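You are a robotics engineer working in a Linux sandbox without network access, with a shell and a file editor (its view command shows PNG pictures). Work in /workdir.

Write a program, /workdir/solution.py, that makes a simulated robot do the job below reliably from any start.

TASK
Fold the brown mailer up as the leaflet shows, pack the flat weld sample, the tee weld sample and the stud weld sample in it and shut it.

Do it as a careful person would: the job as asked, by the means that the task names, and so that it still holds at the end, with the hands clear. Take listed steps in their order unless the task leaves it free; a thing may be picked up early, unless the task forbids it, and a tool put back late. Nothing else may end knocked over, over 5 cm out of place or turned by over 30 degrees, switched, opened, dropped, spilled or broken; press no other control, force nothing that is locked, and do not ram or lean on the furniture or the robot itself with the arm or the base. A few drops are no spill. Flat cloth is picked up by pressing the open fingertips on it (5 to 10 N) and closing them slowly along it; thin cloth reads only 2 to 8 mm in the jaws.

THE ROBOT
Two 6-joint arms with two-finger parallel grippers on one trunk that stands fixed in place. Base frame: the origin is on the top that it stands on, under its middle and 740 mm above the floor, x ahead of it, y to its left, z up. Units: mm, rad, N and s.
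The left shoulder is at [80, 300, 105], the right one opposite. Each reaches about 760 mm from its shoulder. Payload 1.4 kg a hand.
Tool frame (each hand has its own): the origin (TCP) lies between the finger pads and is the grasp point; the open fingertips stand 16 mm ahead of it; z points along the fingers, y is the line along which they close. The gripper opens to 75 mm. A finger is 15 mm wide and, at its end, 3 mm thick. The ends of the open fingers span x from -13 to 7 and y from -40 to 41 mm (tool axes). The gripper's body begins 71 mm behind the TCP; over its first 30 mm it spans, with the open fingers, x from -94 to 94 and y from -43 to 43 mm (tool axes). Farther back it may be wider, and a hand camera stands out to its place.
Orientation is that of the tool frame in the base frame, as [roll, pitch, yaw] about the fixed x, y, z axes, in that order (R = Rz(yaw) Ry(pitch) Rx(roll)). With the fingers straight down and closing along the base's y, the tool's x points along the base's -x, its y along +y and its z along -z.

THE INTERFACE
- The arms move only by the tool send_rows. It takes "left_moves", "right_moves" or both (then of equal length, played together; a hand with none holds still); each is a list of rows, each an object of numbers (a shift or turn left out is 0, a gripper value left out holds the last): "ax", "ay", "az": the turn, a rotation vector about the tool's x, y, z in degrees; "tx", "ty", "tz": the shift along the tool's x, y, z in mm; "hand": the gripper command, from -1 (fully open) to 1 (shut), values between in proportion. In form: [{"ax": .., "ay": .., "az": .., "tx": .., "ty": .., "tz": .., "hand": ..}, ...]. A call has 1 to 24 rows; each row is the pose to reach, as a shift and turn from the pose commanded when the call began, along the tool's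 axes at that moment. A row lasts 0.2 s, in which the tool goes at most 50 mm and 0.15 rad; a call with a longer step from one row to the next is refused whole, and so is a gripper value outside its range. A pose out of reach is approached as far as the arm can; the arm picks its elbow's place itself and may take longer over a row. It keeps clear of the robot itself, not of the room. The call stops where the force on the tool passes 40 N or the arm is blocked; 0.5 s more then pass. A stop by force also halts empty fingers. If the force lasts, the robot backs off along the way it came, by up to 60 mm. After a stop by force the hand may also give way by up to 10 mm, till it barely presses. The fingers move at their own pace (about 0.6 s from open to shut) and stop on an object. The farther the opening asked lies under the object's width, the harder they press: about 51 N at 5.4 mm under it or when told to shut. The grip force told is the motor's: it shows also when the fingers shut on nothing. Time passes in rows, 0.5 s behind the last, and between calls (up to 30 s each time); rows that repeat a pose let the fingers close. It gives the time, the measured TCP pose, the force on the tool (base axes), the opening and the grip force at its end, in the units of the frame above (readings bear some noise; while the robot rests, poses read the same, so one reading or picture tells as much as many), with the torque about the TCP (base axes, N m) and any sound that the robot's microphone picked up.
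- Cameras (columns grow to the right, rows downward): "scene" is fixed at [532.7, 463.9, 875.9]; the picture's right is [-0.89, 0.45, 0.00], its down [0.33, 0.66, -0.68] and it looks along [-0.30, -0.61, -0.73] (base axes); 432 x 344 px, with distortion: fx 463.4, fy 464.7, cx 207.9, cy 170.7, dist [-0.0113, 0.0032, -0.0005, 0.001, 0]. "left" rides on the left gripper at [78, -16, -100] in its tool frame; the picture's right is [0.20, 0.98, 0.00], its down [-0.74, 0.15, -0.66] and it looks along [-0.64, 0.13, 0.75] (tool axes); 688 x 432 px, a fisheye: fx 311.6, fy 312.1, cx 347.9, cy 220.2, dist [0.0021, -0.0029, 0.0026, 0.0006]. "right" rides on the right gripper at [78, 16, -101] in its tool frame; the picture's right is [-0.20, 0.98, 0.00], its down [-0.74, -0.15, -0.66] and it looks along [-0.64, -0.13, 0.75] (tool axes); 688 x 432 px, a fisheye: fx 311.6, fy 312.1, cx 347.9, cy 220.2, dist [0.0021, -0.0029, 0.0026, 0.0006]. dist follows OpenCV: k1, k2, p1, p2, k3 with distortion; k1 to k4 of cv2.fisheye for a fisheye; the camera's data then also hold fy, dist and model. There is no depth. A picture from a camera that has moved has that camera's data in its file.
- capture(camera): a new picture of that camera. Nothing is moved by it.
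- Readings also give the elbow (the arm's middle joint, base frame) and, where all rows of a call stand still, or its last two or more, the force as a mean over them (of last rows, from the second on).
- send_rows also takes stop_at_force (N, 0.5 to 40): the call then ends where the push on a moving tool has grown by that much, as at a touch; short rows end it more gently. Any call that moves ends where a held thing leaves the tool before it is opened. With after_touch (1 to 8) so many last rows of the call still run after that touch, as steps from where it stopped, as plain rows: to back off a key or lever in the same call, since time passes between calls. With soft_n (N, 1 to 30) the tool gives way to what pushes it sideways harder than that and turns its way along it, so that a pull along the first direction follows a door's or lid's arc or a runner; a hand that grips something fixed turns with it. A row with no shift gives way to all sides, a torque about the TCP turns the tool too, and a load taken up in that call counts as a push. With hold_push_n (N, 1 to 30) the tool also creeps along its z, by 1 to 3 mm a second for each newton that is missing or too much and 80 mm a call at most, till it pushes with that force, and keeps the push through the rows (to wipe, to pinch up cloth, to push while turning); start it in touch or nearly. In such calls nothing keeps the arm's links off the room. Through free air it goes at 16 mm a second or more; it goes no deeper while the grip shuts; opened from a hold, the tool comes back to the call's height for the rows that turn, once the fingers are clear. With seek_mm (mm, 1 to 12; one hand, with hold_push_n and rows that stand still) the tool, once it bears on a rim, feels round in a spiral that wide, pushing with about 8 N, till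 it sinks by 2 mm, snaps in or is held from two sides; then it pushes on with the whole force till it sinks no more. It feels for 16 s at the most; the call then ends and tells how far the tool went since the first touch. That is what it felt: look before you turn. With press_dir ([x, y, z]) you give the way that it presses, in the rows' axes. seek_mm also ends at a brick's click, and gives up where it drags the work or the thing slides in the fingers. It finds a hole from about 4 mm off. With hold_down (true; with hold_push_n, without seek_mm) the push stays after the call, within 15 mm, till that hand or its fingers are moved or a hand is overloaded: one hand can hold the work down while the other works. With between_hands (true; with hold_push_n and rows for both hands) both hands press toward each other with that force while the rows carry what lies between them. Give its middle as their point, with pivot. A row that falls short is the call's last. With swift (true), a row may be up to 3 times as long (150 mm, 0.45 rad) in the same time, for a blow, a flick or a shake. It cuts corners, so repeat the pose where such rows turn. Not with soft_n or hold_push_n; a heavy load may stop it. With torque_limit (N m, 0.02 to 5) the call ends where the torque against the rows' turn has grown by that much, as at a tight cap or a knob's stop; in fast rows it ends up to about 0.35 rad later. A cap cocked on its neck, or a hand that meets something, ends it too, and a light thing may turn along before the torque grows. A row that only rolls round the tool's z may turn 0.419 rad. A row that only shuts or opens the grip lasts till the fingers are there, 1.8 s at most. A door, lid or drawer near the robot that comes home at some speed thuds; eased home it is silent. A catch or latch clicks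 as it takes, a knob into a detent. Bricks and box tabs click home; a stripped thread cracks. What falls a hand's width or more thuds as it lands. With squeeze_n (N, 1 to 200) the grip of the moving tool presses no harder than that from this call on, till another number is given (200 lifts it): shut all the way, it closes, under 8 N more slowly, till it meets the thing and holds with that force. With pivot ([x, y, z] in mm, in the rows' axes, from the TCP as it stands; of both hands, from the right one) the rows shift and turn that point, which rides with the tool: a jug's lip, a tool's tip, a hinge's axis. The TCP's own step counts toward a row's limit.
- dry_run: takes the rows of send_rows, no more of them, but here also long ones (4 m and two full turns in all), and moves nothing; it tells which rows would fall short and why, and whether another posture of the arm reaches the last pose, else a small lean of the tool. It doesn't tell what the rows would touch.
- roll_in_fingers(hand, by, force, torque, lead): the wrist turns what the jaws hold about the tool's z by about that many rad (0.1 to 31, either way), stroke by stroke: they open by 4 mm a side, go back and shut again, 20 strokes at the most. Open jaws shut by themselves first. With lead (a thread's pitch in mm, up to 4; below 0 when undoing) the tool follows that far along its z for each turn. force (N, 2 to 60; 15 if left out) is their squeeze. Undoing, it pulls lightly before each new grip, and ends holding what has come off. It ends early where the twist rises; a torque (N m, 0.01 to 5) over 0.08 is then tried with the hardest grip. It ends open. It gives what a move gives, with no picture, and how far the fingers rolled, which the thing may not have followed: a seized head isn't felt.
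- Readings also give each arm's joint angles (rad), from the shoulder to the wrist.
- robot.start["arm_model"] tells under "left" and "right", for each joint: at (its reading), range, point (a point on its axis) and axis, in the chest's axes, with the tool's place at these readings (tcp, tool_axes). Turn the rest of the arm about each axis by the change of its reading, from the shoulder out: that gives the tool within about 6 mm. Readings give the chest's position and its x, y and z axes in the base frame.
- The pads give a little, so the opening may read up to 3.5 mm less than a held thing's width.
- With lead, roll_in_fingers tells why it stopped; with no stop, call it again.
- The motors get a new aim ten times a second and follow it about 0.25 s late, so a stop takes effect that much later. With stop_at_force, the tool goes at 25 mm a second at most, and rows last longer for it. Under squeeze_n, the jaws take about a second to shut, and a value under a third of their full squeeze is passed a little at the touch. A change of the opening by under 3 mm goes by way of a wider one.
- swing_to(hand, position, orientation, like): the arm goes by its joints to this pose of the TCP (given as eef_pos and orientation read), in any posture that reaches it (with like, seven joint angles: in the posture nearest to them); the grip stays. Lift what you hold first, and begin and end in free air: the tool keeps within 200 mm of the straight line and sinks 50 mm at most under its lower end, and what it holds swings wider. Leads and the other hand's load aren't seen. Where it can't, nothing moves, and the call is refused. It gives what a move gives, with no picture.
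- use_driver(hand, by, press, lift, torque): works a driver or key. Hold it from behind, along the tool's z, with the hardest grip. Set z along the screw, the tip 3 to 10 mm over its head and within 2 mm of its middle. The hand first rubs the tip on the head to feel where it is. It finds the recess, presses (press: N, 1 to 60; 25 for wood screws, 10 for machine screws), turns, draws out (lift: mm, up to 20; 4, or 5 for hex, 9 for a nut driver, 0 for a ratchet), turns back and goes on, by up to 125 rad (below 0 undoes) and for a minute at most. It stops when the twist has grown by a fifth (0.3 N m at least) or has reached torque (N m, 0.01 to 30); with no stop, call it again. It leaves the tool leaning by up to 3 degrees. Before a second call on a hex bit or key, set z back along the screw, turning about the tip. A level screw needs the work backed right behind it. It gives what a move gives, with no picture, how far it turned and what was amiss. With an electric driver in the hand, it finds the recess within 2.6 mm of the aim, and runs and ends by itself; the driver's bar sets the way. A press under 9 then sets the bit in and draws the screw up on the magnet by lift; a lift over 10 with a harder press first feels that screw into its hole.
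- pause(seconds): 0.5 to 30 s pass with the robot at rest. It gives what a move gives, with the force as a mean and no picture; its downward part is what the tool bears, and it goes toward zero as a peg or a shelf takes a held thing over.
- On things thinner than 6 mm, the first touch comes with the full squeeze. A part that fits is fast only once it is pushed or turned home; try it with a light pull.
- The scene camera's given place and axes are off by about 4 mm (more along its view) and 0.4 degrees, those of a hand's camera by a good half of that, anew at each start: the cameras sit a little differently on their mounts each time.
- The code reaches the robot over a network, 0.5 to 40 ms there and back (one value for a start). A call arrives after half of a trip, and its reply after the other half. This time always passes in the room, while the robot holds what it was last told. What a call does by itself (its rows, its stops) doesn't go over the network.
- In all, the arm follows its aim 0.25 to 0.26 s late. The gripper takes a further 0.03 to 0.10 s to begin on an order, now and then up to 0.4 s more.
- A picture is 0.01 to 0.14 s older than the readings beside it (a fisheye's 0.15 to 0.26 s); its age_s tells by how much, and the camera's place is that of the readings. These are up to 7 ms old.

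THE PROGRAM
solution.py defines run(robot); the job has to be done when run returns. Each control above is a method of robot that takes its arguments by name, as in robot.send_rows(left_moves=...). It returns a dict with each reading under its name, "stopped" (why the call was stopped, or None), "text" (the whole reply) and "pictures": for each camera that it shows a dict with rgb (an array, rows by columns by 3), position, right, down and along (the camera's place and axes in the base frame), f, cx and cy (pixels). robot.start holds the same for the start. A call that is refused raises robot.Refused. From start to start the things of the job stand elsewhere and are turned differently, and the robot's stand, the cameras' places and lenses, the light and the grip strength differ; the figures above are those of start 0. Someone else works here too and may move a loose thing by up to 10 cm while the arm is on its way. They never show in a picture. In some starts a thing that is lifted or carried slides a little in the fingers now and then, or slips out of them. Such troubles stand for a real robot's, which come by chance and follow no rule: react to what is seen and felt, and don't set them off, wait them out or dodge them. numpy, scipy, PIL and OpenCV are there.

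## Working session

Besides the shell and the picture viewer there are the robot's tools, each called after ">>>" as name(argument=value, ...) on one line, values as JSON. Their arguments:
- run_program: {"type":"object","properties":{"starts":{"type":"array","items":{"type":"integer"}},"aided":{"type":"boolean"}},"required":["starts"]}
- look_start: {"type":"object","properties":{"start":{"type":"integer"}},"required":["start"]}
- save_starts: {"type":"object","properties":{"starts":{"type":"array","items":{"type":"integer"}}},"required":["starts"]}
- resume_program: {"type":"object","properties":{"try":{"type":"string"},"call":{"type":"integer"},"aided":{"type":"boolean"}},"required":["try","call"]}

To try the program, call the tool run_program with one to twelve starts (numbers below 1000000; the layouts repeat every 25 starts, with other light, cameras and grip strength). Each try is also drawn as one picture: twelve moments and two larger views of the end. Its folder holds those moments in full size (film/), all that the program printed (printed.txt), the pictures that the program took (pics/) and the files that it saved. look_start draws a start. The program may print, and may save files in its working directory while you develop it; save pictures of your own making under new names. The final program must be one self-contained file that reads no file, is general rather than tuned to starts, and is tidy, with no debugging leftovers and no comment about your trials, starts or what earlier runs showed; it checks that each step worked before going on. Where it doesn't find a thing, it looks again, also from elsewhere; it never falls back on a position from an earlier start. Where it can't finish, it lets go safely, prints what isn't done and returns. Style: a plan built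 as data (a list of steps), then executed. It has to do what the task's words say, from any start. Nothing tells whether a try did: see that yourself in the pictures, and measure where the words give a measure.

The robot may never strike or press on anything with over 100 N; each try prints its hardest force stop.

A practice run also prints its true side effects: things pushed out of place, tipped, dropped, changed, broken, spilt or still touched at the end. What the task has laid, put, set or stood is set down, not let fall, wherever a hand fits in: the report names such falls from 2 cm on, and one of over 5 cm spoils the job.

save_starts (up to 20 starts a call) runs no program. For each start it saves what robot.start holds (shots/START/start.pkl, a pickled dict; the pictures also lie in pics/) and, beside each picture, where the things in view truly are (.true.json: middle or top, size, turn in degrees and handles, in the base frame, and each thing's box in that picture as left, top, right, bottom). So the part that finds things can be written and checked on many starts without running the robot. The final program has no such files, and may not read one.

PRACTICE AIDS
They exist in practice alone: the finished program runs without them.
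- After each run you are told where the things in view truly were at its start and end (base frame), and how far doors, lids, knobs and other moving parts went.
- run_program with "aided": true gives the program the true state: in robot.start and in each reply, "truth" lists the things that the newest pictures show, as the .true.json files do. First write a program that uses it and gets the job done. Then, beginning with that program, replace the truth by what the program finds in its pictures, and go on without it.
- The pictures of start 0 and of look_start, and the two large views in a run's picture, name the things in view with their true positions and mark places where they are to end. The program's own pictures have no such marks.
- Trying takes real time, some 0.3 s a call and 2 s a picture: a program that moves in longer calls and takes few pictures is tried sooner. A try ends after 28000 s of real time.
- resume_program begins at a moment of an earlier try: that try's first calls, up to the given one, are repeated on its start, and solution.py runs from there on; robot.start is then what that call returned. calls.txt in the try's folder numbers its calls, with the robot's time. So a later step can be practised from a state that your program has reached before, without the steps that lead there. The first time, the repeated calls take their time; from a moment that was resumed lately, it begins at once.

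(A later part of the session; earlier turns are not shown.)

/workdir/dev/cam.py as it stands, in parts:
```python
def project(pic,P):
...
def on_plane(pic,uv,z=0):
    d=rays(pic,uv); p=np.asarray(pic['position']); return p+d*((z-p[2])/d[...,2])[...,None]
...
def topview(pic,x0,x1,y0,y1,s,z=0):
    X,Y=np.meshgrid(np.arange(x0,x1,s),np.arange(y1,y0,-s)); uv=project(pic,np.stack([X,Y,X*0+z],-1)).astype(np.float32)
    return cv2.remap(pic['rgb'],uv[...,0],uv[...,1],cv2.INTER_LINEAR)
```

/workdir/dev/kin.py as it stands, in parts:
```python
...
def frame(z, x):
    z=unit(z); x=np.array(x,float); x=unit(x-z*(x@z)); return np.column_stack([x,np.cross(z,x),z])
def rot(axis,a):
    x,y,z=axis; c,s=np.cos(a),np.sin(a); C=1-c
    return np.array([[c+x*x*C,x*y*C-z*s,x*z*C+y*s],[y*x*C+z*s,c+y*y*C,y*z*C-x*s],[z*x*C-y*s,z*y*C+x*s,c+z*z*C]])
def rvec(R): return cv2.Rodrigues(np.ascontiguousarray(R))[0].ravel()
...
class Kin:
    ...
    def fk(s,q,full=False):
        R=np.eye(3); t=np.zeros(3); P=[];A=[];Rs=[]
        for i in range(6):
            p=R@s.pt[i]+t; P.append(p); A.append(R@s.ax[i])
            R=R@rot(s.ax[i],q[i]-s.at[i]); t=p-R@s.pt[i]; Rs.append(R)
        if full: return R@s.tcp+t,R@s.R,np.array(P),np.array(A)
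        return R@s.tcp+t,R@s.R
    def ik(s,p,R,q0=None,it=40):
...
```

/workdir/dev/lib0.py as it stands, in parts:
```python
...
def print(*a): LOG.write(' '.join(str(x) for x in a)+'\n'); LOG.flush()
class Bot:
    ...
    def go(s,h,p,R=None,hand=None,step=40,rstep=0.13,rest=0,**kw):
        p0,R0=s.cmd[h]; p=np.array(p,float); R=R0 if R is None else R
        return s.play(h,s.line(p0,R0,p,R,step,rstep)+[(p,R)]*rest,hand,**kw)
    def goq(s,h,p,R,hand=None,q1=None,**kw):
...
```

>>> run_program(starts=[3,13], aided=true)

```text
start 3: the program ran to its end; ended at 135 s after 101 calls; force stops 0; side effects: none; picture: runs/006_start3/film.png
truly, at the start (base frame, mm): brown mailer middle [223.0, -50.0, 2.0], turned 75.0 degrees; flat weld sample middle [326.0, 233.0, 9.0], turned 83.0 degrees; brown mailer inside top [219.0, -49.0, 3.0], turned 75.0 degrees; tee weld sample middle [134.0, 122.0, 9.0], turned -169.0 degrees; stud weld sample middle [-3.0, 135.0, 11.0], turned 159.0 degrees; brown mailer left front ear middle [274.0, -174.0, 2.0], turned to -0.0 degrees (shut 90.0, open 0.0); brown mailer right inner wall middle [271.0, 130.0, 2.0], turned to -0.0 degrees (shut 90.0, open 0.0); brown mailer right wall top middle [262.0, 98.0, 2.0], turned to -0.0 degrees (shut 90.0, open 0.0); brown mailer left inner wall middle [176.0, -229.0, 2.0], turned to -0.0 degrees (shut 90.0, open 0.0); brown mailer left wall top middle [184.0, -198.0, 2.0], turned to -0.0 degrees (shut 90.0, open 0.0); brown mailer left outer wall middle [193.0, -165.0, 2.0], turned to -0.0 degrees (shut 90.0, open 0.0); brown mailer front wall middle [302.0, -71.0, 2.0], turned to 0.0 degrees (shut 90.0, open 0.0); brown mailer right front ear middle [328.0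, 34.0, 2.0], turned to -0.0 degrees (shut 90.0, open 0.0); brown mailer right outer wall middle [253.0, 65.0, 2.0], turned to -0.0 degrees (shut 90.0, open 0.0); brown mailer right back ear middle [173.0, 75.0, 2.0], turned to 0.0 degrees (shut 90.0, open 0.0); brown mailer left back ear middle [118.0, -133.0, 2.0], turned to 0.0 degrees (shut 90.0, open 0.0)
truly, at the end (base frame, mm): brown mailer middle [223.0, -50.0, 2.0], turned 75.0 degrees; flat weld sample middle [326.0, 233.0, 9.0], turned 83.0 degrees; brown mailer inside top [219.0, -49.0, 3.0], turned 75.0 degrees; tee weld sample middle [134.0, 122.0, 9.0], turned -169.0 degrees; stud weld sample middle [-3.0, 135.0, 11.0], turned 159.0 degrees; brown mailer left front ear middle [274.0, -174.0, 2.0], turned to -0.0 degrees (shut 90.0, open 0.0); brown mailer right inner wall middle [271.0, 130.0, 2.0], turned to -0.0 degrees (shut 90.0, open 0.0); brown mailer left inner wall middle [176.0, -229.0, 2.0], turned to -0.0 degrees (shut 90.0, open 0.0); brown mailer left wall top middle [184.0, -198.0, 2.0], turned to -0.0 degrees (shut 90.0, open 0.0); brown mailer right wall top middle [262.0, 98.0, 2.0], turned to -0.0 degrees (shut 90.0, open 0.0); brown mailer left outer wall middle [193.0, -165.0, 2.0], turned to -0.0 degrees (shut 90.0, open 0.0); brown mailer front wall middle [302.0, -71.0, 2.0], turned to 0.0 degrees (shut 90.0, open 0.0); brown mailer right front ear middle [328.0, 34.0, 2.0], turned to -0.0 degrees (shut 90.0, open 0.0); brown mailer right outer wall middle [253.0, 65.0, 2.0], turned to -0.0 degrees (shut 90.0, open 0.0); brown mailer right back ear middle [173.0, 75.0, 2.0], turned to 0.0 degrees (shut 90.0, open 0.0); brown mailer left back ear middle [118.0, -133.0, 2.0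], turned to 0.0 degrees (shut 90.0, open 0.0)
truly, parts that move: brown mailer left front ear turns from 90 (shut) to 0 (open) degrees: -0 at the start, -0 to -0 on the way, -0 at the end; brown mailer right inner wall turns from 90 (shut) to 0 (open) degrees: -0 at the start, -0 to -0 on the way, -0 at the end; brown mailer right wall top turns from 90 (shut) to 0 (open) degrees: -0 at the start, -0 to -0 on the way, -0 at the end; brown mailer left inner wall turns from 90 (shut) to 0 (open) degrees: -0 at the start, -0 to -0 on the way, -0 at the end; brown mailer left wall top turns from 90 (shut) to 0 (open) degrees: -0 at the start, -0 to -0 on the way, -0 at the end; brown mailer left outer wall turns from 90 (shut) to 0 (open) degrees: -0 at the start, -0 to -0 on the way, -0 at the end; brown mailer front wall turns from 90 (shut) to 0 (open) degrees: 0 at the start, 0 to 0 on the way, 0 at the end; brown mailer right front ear turns from 90 (shut) to 0 (open) degrees: -0 at the start, -0 to -0 on the way, -0 at the end

start 13: the program ran to its end; ended at 129 s after 100 calls; force stops 0; side effects: none; picture: runs/006_start13/film.png
truly, at the start (base frame, mm): brown mailer middle [207.0, -97.0, 2.0], turned 103.0 degrees; flat weld sample middle [263.0, 112.0, 9.0], turned -64.0 degrees; brown mailer inside top [204.0, -98.0, 3.0], turned 103.0 degrees; tee weld sample middle [363.0, 48.0, 9.0], turned -6.0 degrees; stud weld sample middle [103.0, 72.0, 11.0], turned -91.0 degrees; brown mailer left front ear middle [310.0, -183.0, 2.0], turned to -0.0 degrees (shut 90.0, open 0.0); brown mailer left inner wall middle [249.0, -278.0, 2.0], turned to -0.0 degrees (shut 90.0, open 0.0); brown mailer left wall top middle [242.0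, -246.0, 2.0], turned to -0.0 degrees (shut 90.0, open 0.0); brown mailer left outer wall middle [234.0, -213.0, 2.0], turned to -0.0 degrees (shut 90.0, open 0.0); brown mailer front wall middle [287.0, -78.0, 2.0], turned to -0.0 degrees (shut 90.0, open 0.0); brown mailer left back ear middle [153.0, -220.0, 2.0], turned to 0.0 degrees (shut 90.0, open 0.0); brown mailer right front ear middle [262.0, 26.0, 2.0], turned to -0.0 degrees (shut 90.0, open 0.0); brown mailer right inner wall middle [166.0, 84.0, 2.0], turned to -0.0 degrees (shut 90.0, open 0.0); brown mailer back wall middle [127.0, -115.0, 2.0], turned to 0.0 degrees (shut 90.0, open 0.0); brown mailer right wall top middle [173.0, 52.0, 2.0], turned to -0.0 degrees (shut 90.0, open 0.0); brown mailer left lid wing middle [71.0, -230.0, 2.0], turned to 0.0 degrees (shut 90.0, open 0.0)
truly, at the end (base frame, mm): brown mailer middle [207.0, -97.0, 2.0], turned 103.0 degrees; flat weld sample middle [263.0, 112.0, 9.0], turned -64.0 degrees; brown mailer inside top [204.0, -98.0, 3.0], turned 103.0 degrees; tee weld sample middle [363.0, 48.0, 9.0], turned -6.0 degrees; stud weld sample middle [103.0, 72.0, 11.0], turned -91.0 degrees; brown mailer left front ear middle [310.0, -183.0, 2.0], turned to -0.0 degrees (shut 90.0, open 0.0); brown mailer left inner wall middle [249.0, -278.0, 2.0], turned to -0.0 degrees (shut 90.0, open 0.0); brown mailer left wall top middle [242.0, -246.0, 2.0], turned to -0.0 degrees (shut 90.0, open 0.0); brown mailer left outer wall middle [234.0, -213.0, 2.0], turned to -0.0 degrees (shut 90.0, open 0.0); brown mailer front wall middle [287.0, -78.0, 2.0], turned to -0.0 degrees (shut 90.0, open 0.0); brown mailer left back ear middle [153.0, -220.0, 2.0], turned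 to 0.0 degrees (shut 90.0, open 0.0); brown mailer right front ear middle [262.0, 26.0, 2.0], turned to -0.0 degrees (shut 90.0, open 0.0); brown mailer right inner wall middle [166.0, 84.0, 2.0], turned to -0.0 degrees (shut 90.0, open 0.0); brown mailer back wall middle [127.0, -115.0, 2.0], turned to 0.0 degrees (shut 90.0, open 0.0); brown mailer right wall top middle [173.0, 52.0, 2.0], turned to -0.0 degrees (shut 90.0, open 0.0); brown mailer left lid wing middle [71.0, -230.0, 2.0], turned to 0.0 degrees (shut 90.0, open 0.0)
truly, parts that move: brown mailer left front ear turns from 90 (shut) to 0 (open) degrees: -0 at the start, -0 to -0 on the way, -0 at the end; brown mailer left inner wall turns from 90 (shut) to 0 (open) degrees: -0 at the start, -0 to -0 on the way, -0 at the end; brown mailer left wall top turns from 90 (shut) to 0 (open) degrees: -0 at the start, -0 to -0 on the way, -0 at the end; brown mailer left outer wall turns from 90 (shut) to 0 (open) degrees: -0 at the start, -0 to -0 on the way, -0 at the end; brown mailer front wall turns from 90 (shut) to 0 (open) degrees: -0 at the start, -0 to -0 on the way, -0 at the end; brown mailer left back ear turns from 90 (shut) to 0 (open) degrees: 0 at the start, 0 to 0 on the way, 0 at the end; brown mailer right front ear turns from 90 (shut) to 0 (open) degrees: -0 at the start, -0 to -0 on the way, -0 at the end; brown mailer right inner wall turns from 90 (shut) to 0 (open) degrees: -0 at the start, -0 to -0 on the way, -0 at the end
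```

```bash
cd /workdir; ls runs/006_start3; cat > dev/off.py <<'E'
import glob,sys
exec(open('/workdir/dev/kin.py').read());exec(open('/workdir/dev/cam.py').read())
def loadrun(run):
    d=pickle.load(open(f'/workdir/runs/{run}/shots.pkl','rb'))
    fs=[f for f in sorted(glob.glob(f'/workdir/runs/{run}/pics/*.png'),key=lambda f:int(os.path.basename(f).split('_')[0])) if not os.path.basename(f).startswith('000')]
    fs=fs[len(fs)-len(d['shots']):]
    for s,f in zip(d['shots'],fs): s['pic']['rgb']=cv2.imread(f)[...,::-1].copy(); s['file']=f
    return d
def inframe(pic,R,c):
    q=dict(pic); q['position']=R.T@(pic['position']-c)
    for k in('right','down','along'): q[k]=R.T@pic[k]
    return q
def truepose(truth):
    m=truth['brown mailer']; a=np.radians(m['yaw']); return rot([0,0,1],a),np.array([*m['centre'][:2],0])
E
cat > /tmp/t.py <<'E'
exec(open('dev/off.py').read())
d=loadrun('006_start3'); ims=[]
for i,s in enumerate(d['shots']):
    R,c=truepose({t['name']:t for t in d['start']['truth']}); p=inframe(s['pic'],R,c)
    im=topview(p,-240,240,-140,290,2.2,3).copy()
    f=lambda x,y:(int((x+240)/2.2),int((290-y)/2.2))
    cv2.rectangle(im,f(-88,51),f(88,-51),(0,255,0),1); cv2.putText(im,str(i),(3,15),0,0.6,(0,255,0),2); ims.append(im)
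cv2.imwrite('/tmp/m.png',np.vstack([np.hstack(ims[i*8:i*8+8]) for i in range(4)])[...,::-1])
E
python3 /tmp/t.py
```

```text
calls.txt
film
film.png
log.txt
pics
printed.txt
shots.pkl
solution.py
```

View /tmp/m.png

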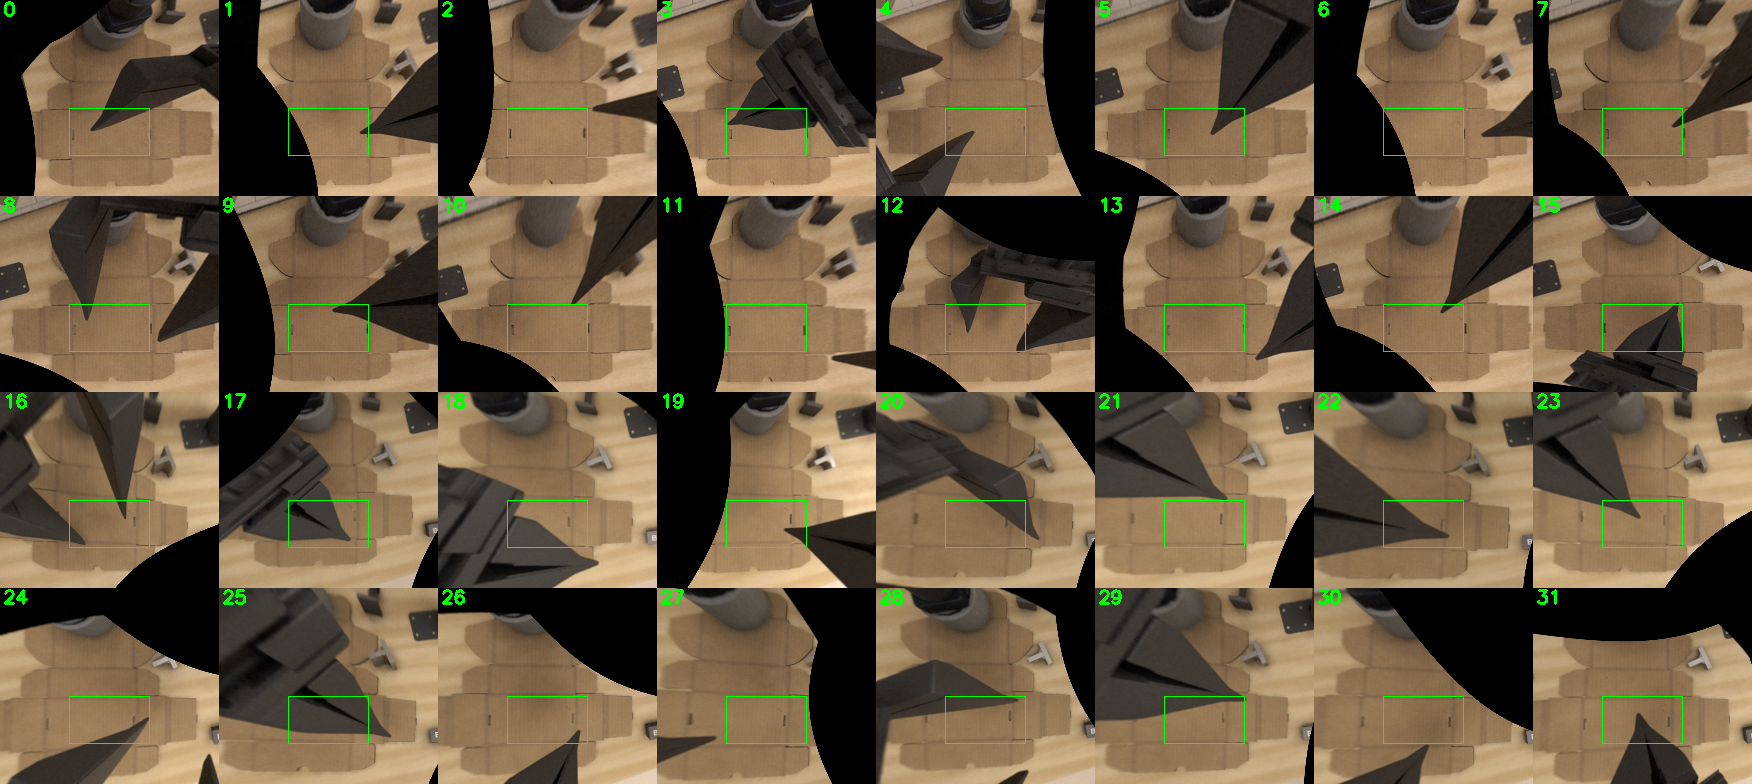

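```bash
cd /workdir; cat > dev/fit0.py <<'E'
exec(open('/workdir/dev/off.py').read())
from scipy.optimize import least_squares
from scipy.ndimage import map_coordinates, gaussian_filter
def moved(p,x):
    q=dict(p); R=Rot.from_rotvec(x[:3]).as_matrix(); q['position']=p['position']+x[3:6]
    for k in('right','down','along'): q[k]=R@p[k]
    return q
CRE=[((-84,-51.6),(84,-51.6)),((-84,51.6),(84,51.6)),((-76,112.4),(76,112.4)),((-70,212),(70,212))]
for s in(-1,1): CRE+=[((s*88.2,-48),(s*88.2,48)),((s*152.8,-46),(s*152.8,46)),((s*85,-58),(s*85,-106)),((s*85,58),(s*85,106)),((s*77.1,118),(s*77.1,205))]
def samples(segs,step=6):
    P=[];N=[]
    for a,b in segs:
        a=np.array(a,float);b=np.array(b,float); L=np.linalg.norm(b-a); n=max(1,int(L/step)); d=(b-a)/L
        for i in range(n): P.append([*(a+(b-a)*(i+.5)/n),3]); N.append([d[1],-d[0],0])
    return np.array(P),np.array(N)
def coarse(p):
    g=topview(p,-280,280,-180,300,1.0,3).astype(np.float32).sum(2); ok=cv2.erode((g>200).astype(np.uint8),np.ones((9,9)))
    L=np.log(g+10); r=np.clip(gaussian_filter(L,6)-gaussian_filter(L,1.8),-0.04,0.04)*ok
    P,N=samples(CRE,3); best=(-1e9,)
    for a in np.radians(np.arange(-6,6.1,1)):
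        for sc in(0.9,0.94,0.97,1,1.03,1.06,1.1):
            Q=sc*P[:,:2]@rot([0,0,1],a)[:2,:2].T; T=np.zeros((380,460),np.float32); T[(250-Q[:,1]).round().astype(int).clip(0,379),(Q[:,0]+230).round().astype(int)]=1
            m=cv2.matchTemplate(r.astype(np.float32),T,cv2.TM_CCORR); _,v,_,l=cv2.minMaxLoc(m)
            if v>best[0]: best=(v,Q+[l[0]-50,50-l[1]])
    uv=project(p,np.c_[best[1],P[:,2]]); w=(uv[:,0]>0)&(uv[:,0]<688)&(uv[:,1]>0)&(uv[:,1]<432)
    return moved(p,least_squares(lambda x:np.r_[(project(moved(p,x),P[w])-uv[w]).ravel(),x[:3]*300,x[3:]*1.5],np.zeros(6)).x)
def refine(p,W=(8,6,4,3)):
    P,N=samples(CRE); g=p['rgb'].astype(np.float32).sum(2); L=np.log(g+10)
    for w in W:
        t=np.arange(-w-8,w+8.01,0.5); T=np.cross(N,[0,0,1]); prof=0; lo=1e9
        for o in(-2,0,2):
            uv=project(p,P[:,None]+N[:,None]*t[None,:,None]+T[:,None]*o); v=map_coordinates(L,[uv[...,1],uv[...,0]],order=1,cval=0); prof=prof+v/3; lo=np.minimum(lo,v.min(1))
        sm=gaussian_filter(prof,(0,3)); r=np.minimum(sm[:,:-28],sm[:,28:])-sm[:,14:-14]; k=r.argmax(1); ok=(lo>np.log(190))&(r.max(1)>0.02)&(k>0)&(k<r.shape[1]-1)
        uv=project(p,P+N*t[14:-14][k][:,None])[ok]
        f=lambda x:((on_plane(moved(p,x),uv,3)-P[ok])*N[ok]).sum(1)
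        s=least_squares(lambda x:np.r_[f(x),x[:3]*10,x[3:]*.05],np.zeros(6),loss='cauchy',f_scale=w/5); p=moved(p,s.x)
    return p,ok.sum(),np.median(np.abs(s.fun[:-6]))
if __name__=='__main__':
  out={}
  for run in('006_start3','006_start13'):
    d=loadrun(run); R,c=truepose({t['name']:t for t in d['start']['truth']})
    for i,s in enumerate(d['shots']):
        p0=inframe(s['pic'],R,c); p,n,e=refine(coarse(p0)); B=lambda p:np.column_stack([p['right'],p['down'],p['along']])
        out[run,i]=(p,n,e); 
        if i%4==1: print(run,i,n,round(e,2),p['position']-p0['position'],np.degrees(rvec(B(p)@B(p0).T)))
  pickle.dump(out,open('/tmp/fits.pkl','wb'))
  acc=[];ws=[]
  for (run,i),(p,n,e) in out.items():
    if n<70 or e>0.5: continue
    im=topview(p,-230,230,-125,280,0.4,3).astype(np.float32); g=im.sum(2)
    X,Y=np.meshgrid(np.arange(-230,230,.4),np.arange(280,-125,-.4)); v=p['position']-np.stack([X,Y,X*0],-1); D=np.linalg.norm(v,axis=2)
    ok=cv2.erode((im[...,0]-im[...,2]>25).astype(np.uint8)|(cv2.morphologyEx((im[...,0]-im[...,2]>25).astype(np.uint8),cv2.MORPH_CLOSE,np.ones((15,15)))),np.ones((5,5)))
    w=ok*(v[...,2]/D**2*150)**6; im/=np.median(g[(ok>0)&(abs(X)<88)&(abs(Y)<50)])/400 if ((ok>0)&(abs(X)<88)&(abs(Y)<50)).any() else 1
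    acc=im*w[...,None]+(acc if len(acc) else 0); ws=w+(ws if len(ws) else 0)
  m=(acc/(ws[...,None]+1e-12)); m=np.clip((m-60)*1.6,0,255).astype(np.uint8); np.save('/tmp/mosaic.npy',m)
  m=m.copy()
  for x in range(-220,230,20):
    for y in range(-120,280,20): cv2.circle(m,(int((x+230)/.4),int((280-y)/.4)),1 if x%100 or y%100 else 3,(0,0,255),-1)
  cv2.imwrite('/tmp/m.png',m[...,::-1])
E
time python3 dev/fit0.py
```

```text
006_start3 1 141 0.47 [ 0.6  4.3 -0.6] [-0.4  1.1 -0.6]
006_start3 5 144 0.42 [-1.   4.3 -0.3] [-0.1  0.9 -0.7]
006_start3 9 149 0.48 [-0.2  5.7  0.7] [-0.6  0.5 -0.6]
006_start3 13 170 0.48 [-1.7  4.9 -2.3] [-0.   0.6 -0.5]
006_start3 17 90 0.47 [ 8.6 -8.8  8.5] [-1.9 -3.8  0.3]
006_start3 21 131 0.56 [15.6 -5.9  5.4] [-0.6 -5.   1.6]
006_start3 25 52 0.41 [ 13.8  13.7 -29.6] [-1.1 10.2  3.3]
006_start3 29 105 0.48 [11.4 -8.6  7.6] [ 0.7 -5.   0.5]
006_start13 1 158 0.46 [-0.4  1.5 -3.9] [ 2.  -2.   0.1]
006_start13 5 159 0.44 [-1.1  1.6 -1.1] [ 0.7 -2.3 -0.2]
006_start13 9 180 0.48 [-1.   1.8 -5.5] [ 2.  -1.8  0.5]
006_start13 13 165 0.47 [-3.3  3.1  6.8] [ 0.6 -2.2 -0.3]
006_start13 17 143 0.46 [2.4 3.9 2. ] [ 0.1 -1.8  2.3]
006_start13 21 165 0.46 [ 7.4  0.3 -4.3] [ 0.7 -1.3  2.3]
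006_start13 25 178 0.49 [6.2 2.  0.7] [ 1.  -2.   1.8]
006_start13 29 174 0.47 [-2.6  3.   2. ] [ 0.1 -1.7  2.3]
real	0m34.748s
user	0m33.546s
sys	0m1.569s
```

View /tmp/m.png

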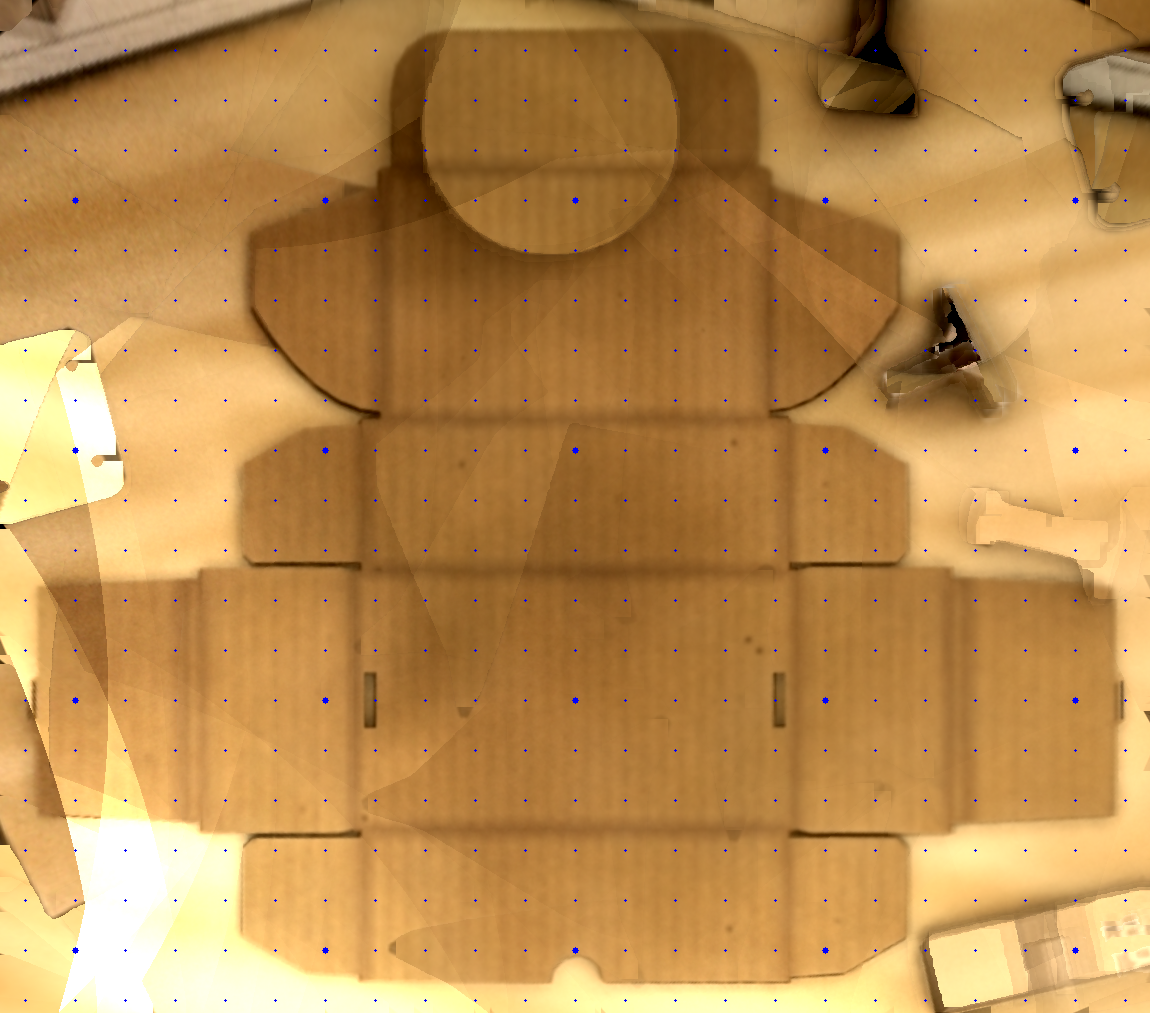

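```bash
cd /workdir
cat > dev/fit1.py <<'E'
__name__='x'; exec(open('/workdir/dev/fit0.py').read())
HALF=[[(12,-112.8),(86,-112.8)],[(87,-110.4),(108,-109.2),(133,-95),(133,-59)],[(137,-52.6),(150,-52.6)],[(152,-49.5),(215.5,-46.5),(215.5,-11)],[(215.5,11),(215.5,46.5),(152,49.5)],[(150,52.6),(137,52.6)],[(133,59),(133,95),(108,109.2)],[(104,127),(118,141),(129.6,157),(129.6,185),(82,204)],[(73.5,216),(73.5,248)],[(53,268),(0,268)]]
OUT=[(a,b) for l in HALF for a,b in zip(l,l[1:])]; OUT+=[((-b[0],b[1]),(-a[0],a[1])) for a,b in OUT]
def measure(p,w):
    g=p['rgb'].astype(np.float32).sum(2); L=np.log(g+10); res=[]
    for kind,segs in(('c',CRE),('o',OUT)):
        P,N=samples(segs,5)
        if kind=='o': P[((p['position']-P)*N).sum(1)>0,2]=0
        t=np.arange(-w-7,w+7.01,0.25); T=np.cross(N,[0,0,1]); prof=0; lo=1e9
        for o in(-2,-1,0,1,2):
            uv=project(p,P[:,None]+N[:,None]*t[None,:,None]+T[:,None]*o); v=map_coordinates(L,[uv[...,1],uv[...,0]],order=1,cval=0); prof=prof+v/5; lo=np.minimum(lo,v[:,[0,10,-10,-1]].min(1))
        if kind=='c': sm=gaussian_filter(prof,(0,6)); r=(sm[:,:-40]+sm[:,40:])/2-sm[:,20:-20]; tt=t[20:-20]; th=0.025
        else: sm=gaussian_filter(prof,(0,2)); r=sm[:,28:-20]-sm[:,20:-28]; tt=t[24:-24]; th=0.05
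        k=r.argmax(1); ok=(lo>np.log(190))&(r.max(1)>th)&(k>0)&(k<r.shape[1]-1)
        res.append((P[ok],N[ok],project(p,P+N*tt[k][:,None])[ok],np.full(ok.sum(),kind=='o')))
    return [np.concatenate(x) for x in zip(*res)]
def resid(p,m):
    P,N,uv,_=m; a=project(p,P); t=project(p,P+np.cross(N,[0,0,1]))-a; t/=np.linalg.norm(t,axis=1,keepdims=True)
    return (uv-a)[:,0]*t[:,1]-(uv-a)[:,1]*t[:,0]
def refine2(p):
    for w in(6,4,3,2.5):
        m=measure(p,w); s=least_squares(lambda x:np.r_[resid(moved(p,x),m),x[:3]*10,x[3:]*.05],np.zeros(6),loss='cauchy',f_scale=w/5); p=moved(p,s.x)
    return p,m,s.fun[:-6]
E
cat > /tmp/t.py <<'E'
exec(open('dev/fit1.py').read())
F=pickle.load(open('/tmp/fits.pkl','rb')); G={}; allr={}
for k,(p,n,e) in F.items():
    p,m,r=refine2(p); G[k]=(p,m,r); print(k[1],len(r),m[3].sum(),np.median(abs(r)).round(2),end=' | ')
    if np.median(abs(r))<0.5:
        d=((on_plane(p,m[2],m[0][:,2])-m[0])*m[1]).sum(1)
        for P,x in zip(m[0],d): allr.setdefault(tuple(P[:2].round(2)),[]).append(x)
pickle.dump(G,open('/tmp/fits2.pkl','wb')); print()
for sg in CRE+OUT:
    v=np.concatenate([allr.get(tuple(P[:2].round(2)),[]) for P in samples([sg],5)[0]]); print(sg,np.median(v).round(1),end='; ')
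E
time python3 /tmp/t.py
```

```text
0 337 160 0.48 | 1 283 112 0.4 | 2 347 134 0.3 | 3 257 130 0.39 | 4 334 126 0.29 | 5 331 151 0.37 | 6 303 123 0.36 | 7 347 140 0.3 | 8 342 162 0.37 | 9 301 120 0.31 | 10 343 144 0.39 | 11 336 130 0.3 | 12 226 102 0.38 | 13 323 117 0.36 | 14 295 125 0.37 | 15 318 144 0.38 | 16 271 119 0.39 | 17 269 149 0.43 | 18 258 119 0.35 | 19 268 106 0.36 | 20 282 149 0.41 | 21 327 165 0.34 | 22 308 153 0.31 | 23 322 150 0.3 | 24 328 155 0.29 | 25 96 24 0.82 | 26 349 161 0.31 | 27 330 135 0.3 | 28 336 171 0.29 | 29 289 163 0.28 | 30 320 132 0.27 | 31 342 159 0.32 | 0 309 94 0.26 | 1 300 99 0.23 | 2 334 112 0.24 | 3 196 74 0.4 | 4 213 96 0.32 | 5 290 94 0.27 | 6 342 147 0.25 | 7 320 122 0.31 | 8 358 150 0.26 | 9 333 96 0.26 | 10 285 92 0.25 | 11 233 84 0.31 | 12 285 107 0.34 | 13 328 122 0.25 | 14 315 85 0.27 | 15 318 135 0.25 | 16 301 134 0.27 | 17 293 118 0.26 | 18 361 126 0.23 | 19 129 93 0.27 | 20 273 92 0.23 | 21 378 167 0.25 | 22 297 123 0.33 | 23 276 143 0.28 | 24 288 174 0.2 | 25 356 127 0.22 | 26 337 150 0.22 | 27 396 170 0.2 | 28 257 117 0.32 | 29 352 134 0.29 | 30 343 153 0.22 | 31 324 127 0.28 | 
((-84, -51.6), (84, -51.6)) 0.0; ((-84, 51.6), (84, 51.6)) -0.0; ((-76, 112.4), (76, 112.4)) 0.0; ((-70, 212), (70, 212)) -0.0; ((-88.2, -48), (-88.2, 48)) -0.3; ((-152.8, -46), (-152.8, 46)) 3.2; ((-85, -58), (-85, -106)) -0.3; ((-85, 58), (-85, 106)) 0.2; ((-77.1, 118), (-77.1, 205)) 0.2; ((88.2, -48), (88.2, 48)) 0.3; ((152.8, -46), (152.8, 46)) -3.3; ((85, -58), (85, -106)) 0.0; ((85, 58), (85, 106)) 0.2; ((77.1, 118), (77.1, 205)) 0.2; ((12, -112.8), (86, -112.8)) 0.0; ((87, -110.4), (108, -109.2)) 0.3; ((108, -109.2), (133, -95)) -0.2; ((133, -95), (133, -59)) -0.3; ((137, -52.6), (150, -52.6)) 0.7; ((152, -49.5), (215.5, -46.5)) -0.3; ((215.5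, -46.5), (215.5, -11)) 0.3; ((215.5, 11), (215.5, 46.5)) 0.2; ((215.5, 46.5), (152, 49.5)) -0.3; ((150, 52.6), (137, 52.6)) 0.6; ((133, 59), (133, 95)) -0.5; ((133, 95), (108, 109.2)) -0.3; ((104, 127), (118, 141)) -0.2; ((118, 141), (129.6, 157)) -0.5; ((129.6, 157), (129.6, 185)) -0.6; ((129.6, 185), (82, 204)) 1.2; ((73.5, 216), (73.5, 248)) -1.3; ((53, 268), (0, 268)) -0.3; ((-86, -112.8), (-12, -112.8)) -0.0; ((-108, -109.2), (-87, -110.4)) 0.2; ((-133, -95), (-108, -109.2)) -0.0; ((-133, -59), (-133, -95)) 0.0; ((-150, -52.6), (-137, -52.6)) 0.5; ((-215.5, -46.5), (-152, -49.5)) -0.5; ((-215.5, -11), (-215.5, -46.5)) 0.3; ((-215.5, 46.5), (-215.5, 11)) 0.3; ((-152, 49.5), (-215.5, 46.5)) -0.5; ((-137, 52.6), (-150, 52.6)) 0.5; ((-133, 95), (-133, 59)) 0.2; ((-108, 109.2), (-133, 95)) -0.0; ((-118, 141), (-104, 127)) 0.5; ((-129.6, 157), (-118, 141)) 0.4; ((-129.6, 185), (-129.6, 157)) 0.0; ((-82, 204), (-129.6, 185)) 1.0; ((-73.5, 248), (-73.5, 216)) -0.2; ((0, 268), (-53, 268)) -0.2; 
real	0m7.340s
user	0m7.391s
sys	0m0.144s
```

```bash
cd /workdir; sed -i 's/((s\*152.8,-46),(s\*152.8,46))/((s*149.3,-46),(s*149.3,46))/' dev/fit0.py; sed -i 's/(137,-52.6),(150,-52.6)/(137,-53.1),(150,-53.1)/; s/(150,52.6),(137,52.6)/(150,53.1),(137,53.1)/; s/(129.6,185),(82,204)/(129.4,186),(82,205.2)/; s/(73.5,216),(73.5,248)/(73,216),(73,248)/' dev/fit1.py
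cat > dev/kfit.py <<'E'
exec(open('/workdir/dev/fit1.py').read())
F=pickle.load(open('/tmp/fits2.pkl','rb')); B=lambda p:np.column_stack([p['right'],p['down'],p['along']])
def grav(k,q):
    p,R,P,A=k.fk(q,True); ms=[(1.3,(P[1]+P[2])/2,2),(1.0,(P[2]+P[3])/2,3),(0.45,(P[3]+P[4])/2,4),(0.4,P[5],5),(0.8,p+R@[-35,0,-80],6)]
    return np.array([sum(A[j]@np.cross(c-P[j],[0,0,-9.81*m]) for m,c,n in ms if j<n)/1000 for j in range(6)])
D=[]
for run in('006_start3','006_start13'):
    d=loadrun(run); R,c=truepose({t['name']:t for t in d['start']['truth']})
    for h in('right','left'):
        k=Kin(d['start'],h); prev=k.at; L=[]
        for i,s in enumerate(d['shots']):
            if s['cam']!=h: continue
            q=np.array(s['last'][h+'_joint angles'])[J]; dq=q-prev; prev=q
            p,m,r=refine2(F[run,i][0])
            if np.median(abs(r))>0.5: continue
            Jm=np.array([(resid(moved(p,x*1e-4),m)-r)/1e-4 for x in np.eye(6)]).T; w=1/(1+(r/0.7)**2); H=Jm.T@(Jm*w[:,None])
            p0=s['pic']; e=np.r_[rvec(R@B(p)@B(p0).T),R@p['position']+c-p0['position']]
            pp,RR,P,A=k.fk(q,True); Jq=np.vstack([A.T,np.cross(A,p0['position']-P).T])
            Rm=np.kron(np.eye(2),RR); Cc=np.c_[[0,0,0,1,0,0],[0,0,0,0,1,0],np.r_[0,0,1,np.cross([0,0,1],p0['position']-c)]]
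            L.append(dict(e=e,Jq=Jq,Rm=Rm,Cc=Cc,g=grav(k,q),s=np.sign(dq),H=H,tip=pp+RR@[7,0,16]-p0['position'],q=q,i=i,fkerr=pp-s['last'][h+'_eef_pos']))
        D.append((run,h,L))
pickle.dump(D,open('/tmp/D.pkl','wb'))
E
python3 dev/kfit.py; cat > /tmp/t.py <<'E'
import pickle,numpy as np
np.set_printoptions(suppress=True,precision=2,linewidth=200)
D=pickle.load(open('/tmp/D.pkl','rb'))
for use in('','g','gs','gb','gsb'):
  print('==',use)
  for run,h,L in D:
    A=[];y=[]
    for l in L:
        a=np.c_[l['Jq']*0.03,l['Rm']*[.005,.005,.005,2,2,2],l['Cc']*[.4,.4,.005],l['Jq']*l['g']*(0.01*('g' in use)),l['Jq']*l['s']*(0.01*('s' in use)),l['Jq']*np.sign(l['g'])*(0.01*('b' in use))]
        W=np.eye(6)*[200,200,200,1,1,1]; t=l['tip']; W[3:,:3]=np.array([[0,t[2],-t[1]],[-t[2],0,t[0]],[t[1],-t[0],0]]); A.append(W@a); y.append(W@l['e'])
    A=np.vstack(A);y=np.concatenate(y); x=np.linalg.solve(A.T@A+np.eye(A.shape[1]),A.T@y); r=(y-A@x).reshape(-1,6)
    print(run,h,'raw',np.sqrt((y.reshape(-1,6)**2).mean(0)),'rms deg',np.degrees(r[:,:3].std(0)/200),'tip',r[:,3:].std(0))
    if use in('g','gs'): print('    off',np.degrees(x[:6]*.03),'cam',np.degrees(x[6:9]*.005),x[9:12]*2,'g',x[15:21]*10,'s',np.degrees(x[21:27]*.01))
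print(np.array([l['g'] for l in D[0][2]]).std(0),np.array([l['g'] for l in D[0][2]]).mean(0),np.abs([l['fkerr'] for l in D[0][2]]).max(0))
E
python3 /tmp/t.py
```

```text
== 
006_start3 right raw [1.61 0.96 2.39 4.32 2.51 2.74] rms deg [0.23 0.18 0.17] tip [0.81 0.58 1.12]
006_start3 left raw [18.21  5.67  3.78 11.24 16.99  5.35] rms deg [0.21 0.16 0.17] tip [1.3  1.81 2.01]
006_start13 right raw [7.23 6.23 3.52 5.07 2.1  4.47] rms deg [0.2  0.2  0.21] tip [1.33 0.69 0.9 ]
006_start13 left raw [4.04 3.33 7.1  2.21 7.05 4.38] rms deg [0.31 0.12 0.22] tip [0.8  0.72 1.11]
== g
006_start3 right raw [1.61 0.96 2.39 4.32 2.51 2.74] rms deg [0.22 0.16 0.17] tip [0.7  0.42 0.82]
    off [ 0.01 -0.64  1.75 -0.5   0.25  0.35] cam [-0.06  0.02 -0.11] [-2.2   2.38 -0.94] g [ 0.    1.33 -2.95 11.4  -0.47  0.48] s [0. 0. 0. 0. 0. 0.]
006_start3 left raw [18.21  5.67  3.78 11.24 16.99  5.35] rms deg [0.34 0.13 0.17] tip [1.23 1.55 1.17]
    off [-1.02  2.51 -4.    4.2   3.83  1.25] cam [-0.14 -0.15  0.13] [ 1.62 -4.    0.63] g [ 0.   -1.76  6.1   5.57  1.34 -0.36] s [0. 0. 0. 0. 0. 0.]
006_start13 right raw [7.23 6.23 3.52 5.07 2.1  4.47] rms deg [0.19 0.1  0.19] tip [1.07 0.77 0.47]
    off [-0.8  -1.52  1.52 -1.08 -2.68 -0.59] cam [-0.11  0.04  0.06] [-1.32 -1.83 -3.28] g [ 0.    1.47 -0.17 12.1   9.22 -0.5 ] s [0. 0. 0. 0. 0. 0.]
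006_start13 left raw [4.04 3.33 7.1  2.21 7.05 4.38] rms deg [0.27 0.12 0.22] tip [0.73 0.66 1.09]
    off [-0.52  0.07  0.01  0.67 -0.1   1.73] cam [-0.04  0.04  0.01] [ 0.75 -1.44 -0.57] g [ 0.    0.88  0.67  5.12  5.92 -0.76] s [0. 0. 0. 0. 0. 0.]
== gs
006_start3 right raw [1.61 0.96 2.39 4.32 2.51 2.74] rms deg [0.22 0.14 0.15] tip [0.72 0.4  0.85]
    off [ 0.02 -0.54  1.62 -0.51  0.24  0.37] cam [-0.05 -0.   -0.11] [-2.2   2.39 -1.02] g [ 0.    1.08 -2.51 10.57 -2.88  0.1 ] s [-0.03  0.02 -0.02 -0.05 -0.07 -0.04]
006_start3 left raw [18.21  5.67  3.78 11.24 16.99  5.35] rms deg [0.35 0.11 0.2 ] tip [0.86 1.27 1.13]
    off [-0.92  2.37 -4.23  4.26  3.82  1.26] cam [-0.15 -0.16  0.13] [ 1.99 -3.89  0.63] g [ 0.   -1.19  6.53  4.08 -0.7   0.73] s [-0.2  -0.11 -0.   -0.08 -0.04  0.02]
006_start13 right raw [7.23 6.23 3.52 5.07 2.1  4.47] rms deg [0.17 0.09 0.16] tip [1.01 0.73 0.49]
    off [-0.77 -1.38  1.6  -1.08 -2.69 -0.57] cam [-0.07  0.03  0.06] [-1.17 -1.82 -3.43] g [ 0.    1.24 -0.48 11.17  8.37 -1.17] s [-0.09  0.   -0.02 -0.06 -0.04 -0.06]
006_start13 left raw [4.04 3.33 7.1  2.21 7.05 4.38] rms deg [0.24 0.11 0.14] tip [0.68 0.55 1.01]
    off [-0.48 -0.02  0.04  0.77 -0.09  1.77] cam [-0.01  0.02  0.01] [ 0.87 -1.44 -0.18] g [ 0.    1.09  0.29  5.08 -2.59 -0.83] s [-0.05  0.01  0.01 -0.08 -0.2  -0.12]
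== gb
006_start3 right raw [1.61 0.96 2.39 4.32 2.51 2.74] rms deg [0.21 0.16 0.17] tip [0.63 0.49 0.81]
006_start3 left raw [18.21  5.67  3.78 11.24 16.99  5.35] rms deg [0.33 0.11 0.17] tip [1.23 1.52 1.17]
006_start13 right raw [7.23 6.23 3.52 5.07 2.1  4.47] rms deg [0.18 0.09 0.19] tip [0.95 0.77 0.5 ]
006_start13 left raw [4.04 3.33 7.1  2.21 7.05 4.38] rms deg [0.27 0.12 0.21] tip [0.69 0.6  1.11]
== gsb
006_start3 right raw [1.61 0.96 2.39 4.32 2.51 2.74] rms deg [0.21 0.14 0.15] tip [0.63 0.49 0.85]
006_start3 left raw [18.21  5.67  3.78 11.24 16.99  5.35] rms deg [0.34 0.13 0.19] tip [0.82 1.24 1.13]
006_start13 right raw [7.23 6.23 3.52 5.07 2.1  4.47] rms deg [0.16 0.08 0.15] tip [0.92 0.69 0.53]
006_start13 left raw [4.04 3.33 7.1  2.21 7.05 4.38] rms deg [0.21 0.11 0.15] tip [0.66 0.52 1.03]
[0.   1.69 0.39 0.29 0.31 0.01] [0.   5.65 5.36 0.13 0.04 0.01] [0.37 0.62 0.45]
```

```bash
cd /workdir
cat > /tmp/t.py <<'E'
import pickle,numpy as np
np.set_printoptions(suppress=True,precision=2,linewidth=200)
D=pickle.load(open('/tmp/D.pkl','rb'))
A=[];y=[]
for n,(run,h,L) in enumerate(D):
    for l in L:
        a=np.zeros((6,48+6+6)); a[:,12*n:12*n+12]=np.c_[l['Jq']*0.04,l['Rm']*[.005,.005,.005,2,2,2]]; a[:,48+3*(n//2):51+3*(n//2)]=l['Cc']*[.4,.4,.005]; a[:,54:]=l['Jq']*l['g']*0.01
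        W=np.eye(6)*[200,200,200,1,1,1]; t=l['tip']; W[3:,:3]=np.array([[0,t[2],-t[1]],[-t[2],0,t[0]],[t[1],-t[0],0]]); A.append(W@a); y.append(W@l['e'])
A=np.vstack(A);y=np.concatenate(y); w=np.ones(len(y))
for _ in range(5):
    x=np.linalg.solve(A.T@(A*w[:,None])+.5*np.eye(A.shape[1]),A.T@(w*y)); r=(y-A@x); w=1/(1+(r/1.5)**2)
print(r.reshape(-1,6).std(0),'flex',x[54:]*10,'card',x[48:54]*np.tile([.4,.4,.3],2))
for n in range(4): print(D[n][:2],np.degrees(x[12*n:12*n+6]*.04).round(2).tolist(),np.degrees(x[12*n+6:12*n+9]*.005),x[12*n+9:12*n+12]*2)
E
python3 /tmp/t.py
```

```text
[0.84 0.53 0.7  0.99 1.04 1.52] flex [ 0.    0.63 -2.26 12.18  3.88  0.5 ] card [ 1.04 -1.1  -1.16 -0.23 -0.45 -0.25]
('006_start3', 'right') [0.37, -0.35, 1.4, -0.36, 0.23, 0.03] [-0.01  0.03 -0.12] [-2.05  2.35 -0.53]
('006_start3', 'left') [-1.03, 1.58, -1.44, 4.2, 3.87, 0.97] [-0.05 -0.14  0.15] [ 1.77 -3.92  0.41]
('006_start13', 'right') [-0.8, -1.2, 2.19, -1.13, -2.65, -0.61] [-0.1  -0.05  0.06] [-1.36 -1.69 -3.35]
('006_start13', 'left') [-0.54, 0.11, 0.94, 0.64, -0.09, 1.82] [-0.09  0.05  0.02] [ 0.88 -1.31 -0.36]
```

```bash
cd /workdir; dev/mk <<'E'
def run(robot):
    b=Bot(robot); rng=np.random.default_rng(1); out=[]
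    for h,sg in(('right',-1),('left',1)):
        k=b.kin[h]
        for base in([280,40*sg,90],[200,-40*sg,70]):
            R0=frame([0,-0.3*sg,-1],[-1,0.6*sg,0]); b.goq(h,base,R0); qb=k.ik(np.array(base,float),R0)[0]
            for i in range(45):
                qc=k.ik(*b.cmd[h],b.q(h))[0]; mode=i%3
                if mode==0: q=qb+rng.normal(0,1,6)*[.05,.03,.03,.06,.1,.15]
                elif mode==1: q=qc+rng.normal(0,1,6)*[.01,.01,.01,.02,.02,.02]
                else: q=qc
                b.go(h,*k.fk(q),step=[40,10,4][i//3%3],rest=0 if mode<2 else 3)
                out.append((h,i,mode,q,b.q(h),b.last[h+'_contact_force'],b.last['clock']))
        b.goq(h,[400,300*sg,140],frame([0,0,-1],[-1,0,0]))
    pickle.dump(out,open('fr.pkl','wb'))
E
```

```text
(no output)
```

>>> run_program(starts=[3])

```text
start 3: the program ran to its end; ended at 243 s after 186 calls; force stops 0; side effects: none; picture: runs/007_start3/film.png
truly, at the start (base frame, mm): brown mailer middle [223.0, -50.0, 2.0], turned 75.0 degrees; flat weld sample middle [326.0, 233.0, 9.0], turned 83.0 degrees; brown mailer inside top [219.0, -49.0, 3.0], turned 75.0 degrees; tee weld sample middle [134.0, 122.0, 9.0], turned -169.0 degrees; stud weld sample middle [-3.0, 135.0, 11.0], turned 159.0 degrees; brown mailer left front ear middle [274.0, -174.0, 2.0], turned to -0.0 degrees (shut 90.0, open 0.0); brown mailer right inner wall middle [271.0, 130.0, 2.0], turned to -0.0 degrees (shut 90.0, open 0.0); brown mailer right wall top middle [262.0, 98.0, 2.0], turned to -0.0 degrees (shut 90.0, open 0.0); brown mailer left inner wall middle [176.0, -229.0, 2.0], turned to -0.0 degrees (shut 90.0, open 0.0); brown mailer left wall top middle [184.0, -198.0, 2.0],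 turned to -0.0 degrees (shut 90.0, open 0.0); brown mailer left outer wall middle [193.0, -165.0, 2.0], turned to -0.0 degrees (shut 90.0, open 0.0); brown mailer front wall middle [302.0, -71.0, 2.0], turned to 0.0 degrees (shut 90.0, open 0.0); brown mailer right front ear middle [328.0, 34.0, 2.0], turned to -0.0 degrees (shut 90.0, open 0.0); brown mailer right outer wall middle [253.0, 65.0, 2.0], turned to -0.0 degrees (shut 90.0, open 0.0); brown mailer right back ear middle [173.0, 75.0, 2.0], turned to 0.0 degrees (shut 90.0, open 0.0); brown mailer left back ear middle [118.0, -133.0, 2.0], turned to 0.0 degrees (shut 90.0, open 0.0)
truly, at the end (base frame, mm): brown mailer middle [223.0, -50.0, 2.0], turned 75.0 degrees; flat weld sample middle [326.0, 233.0, 9.0], turned 83.0 degrees; brown mailer inside top [219.0, -49.0, 3.0], turned 75.0 degrees; tee weld sample middle [134.0, 122.0, 9.0], turned -169.0 degrees; stud weld sample middle [-3.0, 135.0, 11.0], turned 159.0 degrees; brown mailer left front ear middle [274.0, -174.0, 2.0], turned to -0.0 degrees (shut 90.0, open 0.0); brown mailer right inner wall middle [271.0, 130.0, 2.0], turned to -0.0 degrees (shut 90.0, open 0.0); brown mailer left inner wall middle [176.0, -229.0, 2.0], turned to -0.0 degrees (shut 90.0, open 0.0); brown mailer left wall top middle [184.0, -198.0, 2.0], turned to -0.0 degrees (shut 90.0, open 0.0); brown mailer right wall top middle [262.0, 98.0, 2.0], turned to -0.0 degrees (shut 90.0, open 0.0); brown mailer left outer wall middle [193.0, -165.0, 2.0], turned to -0.0 degrees (shut 90.0, open 0.0); brown mailer front wall middle [302.0, -71.0, 2.0], turned to 0.0 degrees (shut 90.0, open 0.0); brown mailer right front ear middle [328.0, 34.0, 2.0], turned to -0.0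 degrees (shut 90.0, open 0.0); brown mailer right outer wall middle [253.0, 65.0, 2.0], turned to -0.0 degrees (shut 90.0, open 0.0); brown mailer right back ear middle [173.0, 75.0, 2.0], turned to 0.0 degrees (shut 90.0, open 0.0); brown mailer left back ear middle [118.0, -133.0, 2.0], turned to 0.0 degrees (shut 90.0, open 0.0)
truly, parts that move: brown mailer left front ear turns from 90 (shut) to 0 (open) degrees: -0 at the start, -0 to -0 on the way, -0 at the end; brown mailer right inner wall turns from 90 (shut) to 0 (open) degrees: -0 at the start, -0 to -0 on the way, -0 at the end; brown mailer right wall top turns from 90 (shut) to 0 (open) degrees: -0 at the start, -0 to -0 on the way, -0 at the end; brown mailer left inner wall turns from 90 (shut) to 0 (open) degrees: -0 at the start, -0 to -0 on the way, -0 at the end; brown mailer left wall top turns from 90 (shut) to 0 (open) degrees: -0 at the start, -0 to -0 on the way, -0 at the end; brown mailer left outer wall turns from 90 (shut) to 0 (open) degrees: -0 at the start, -0 to -0 on the way, -0 at the end; brown mailer front wall turns from 90 (shut) to 0 (open) degrees: 0 at the start, 0 to 0 on the way, 0 at the end; brown mailer right front ear turns from 90 (shut) to 0 (open) degrees: -0 at the start, -0 to -0 on the way, -0 at the end
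```

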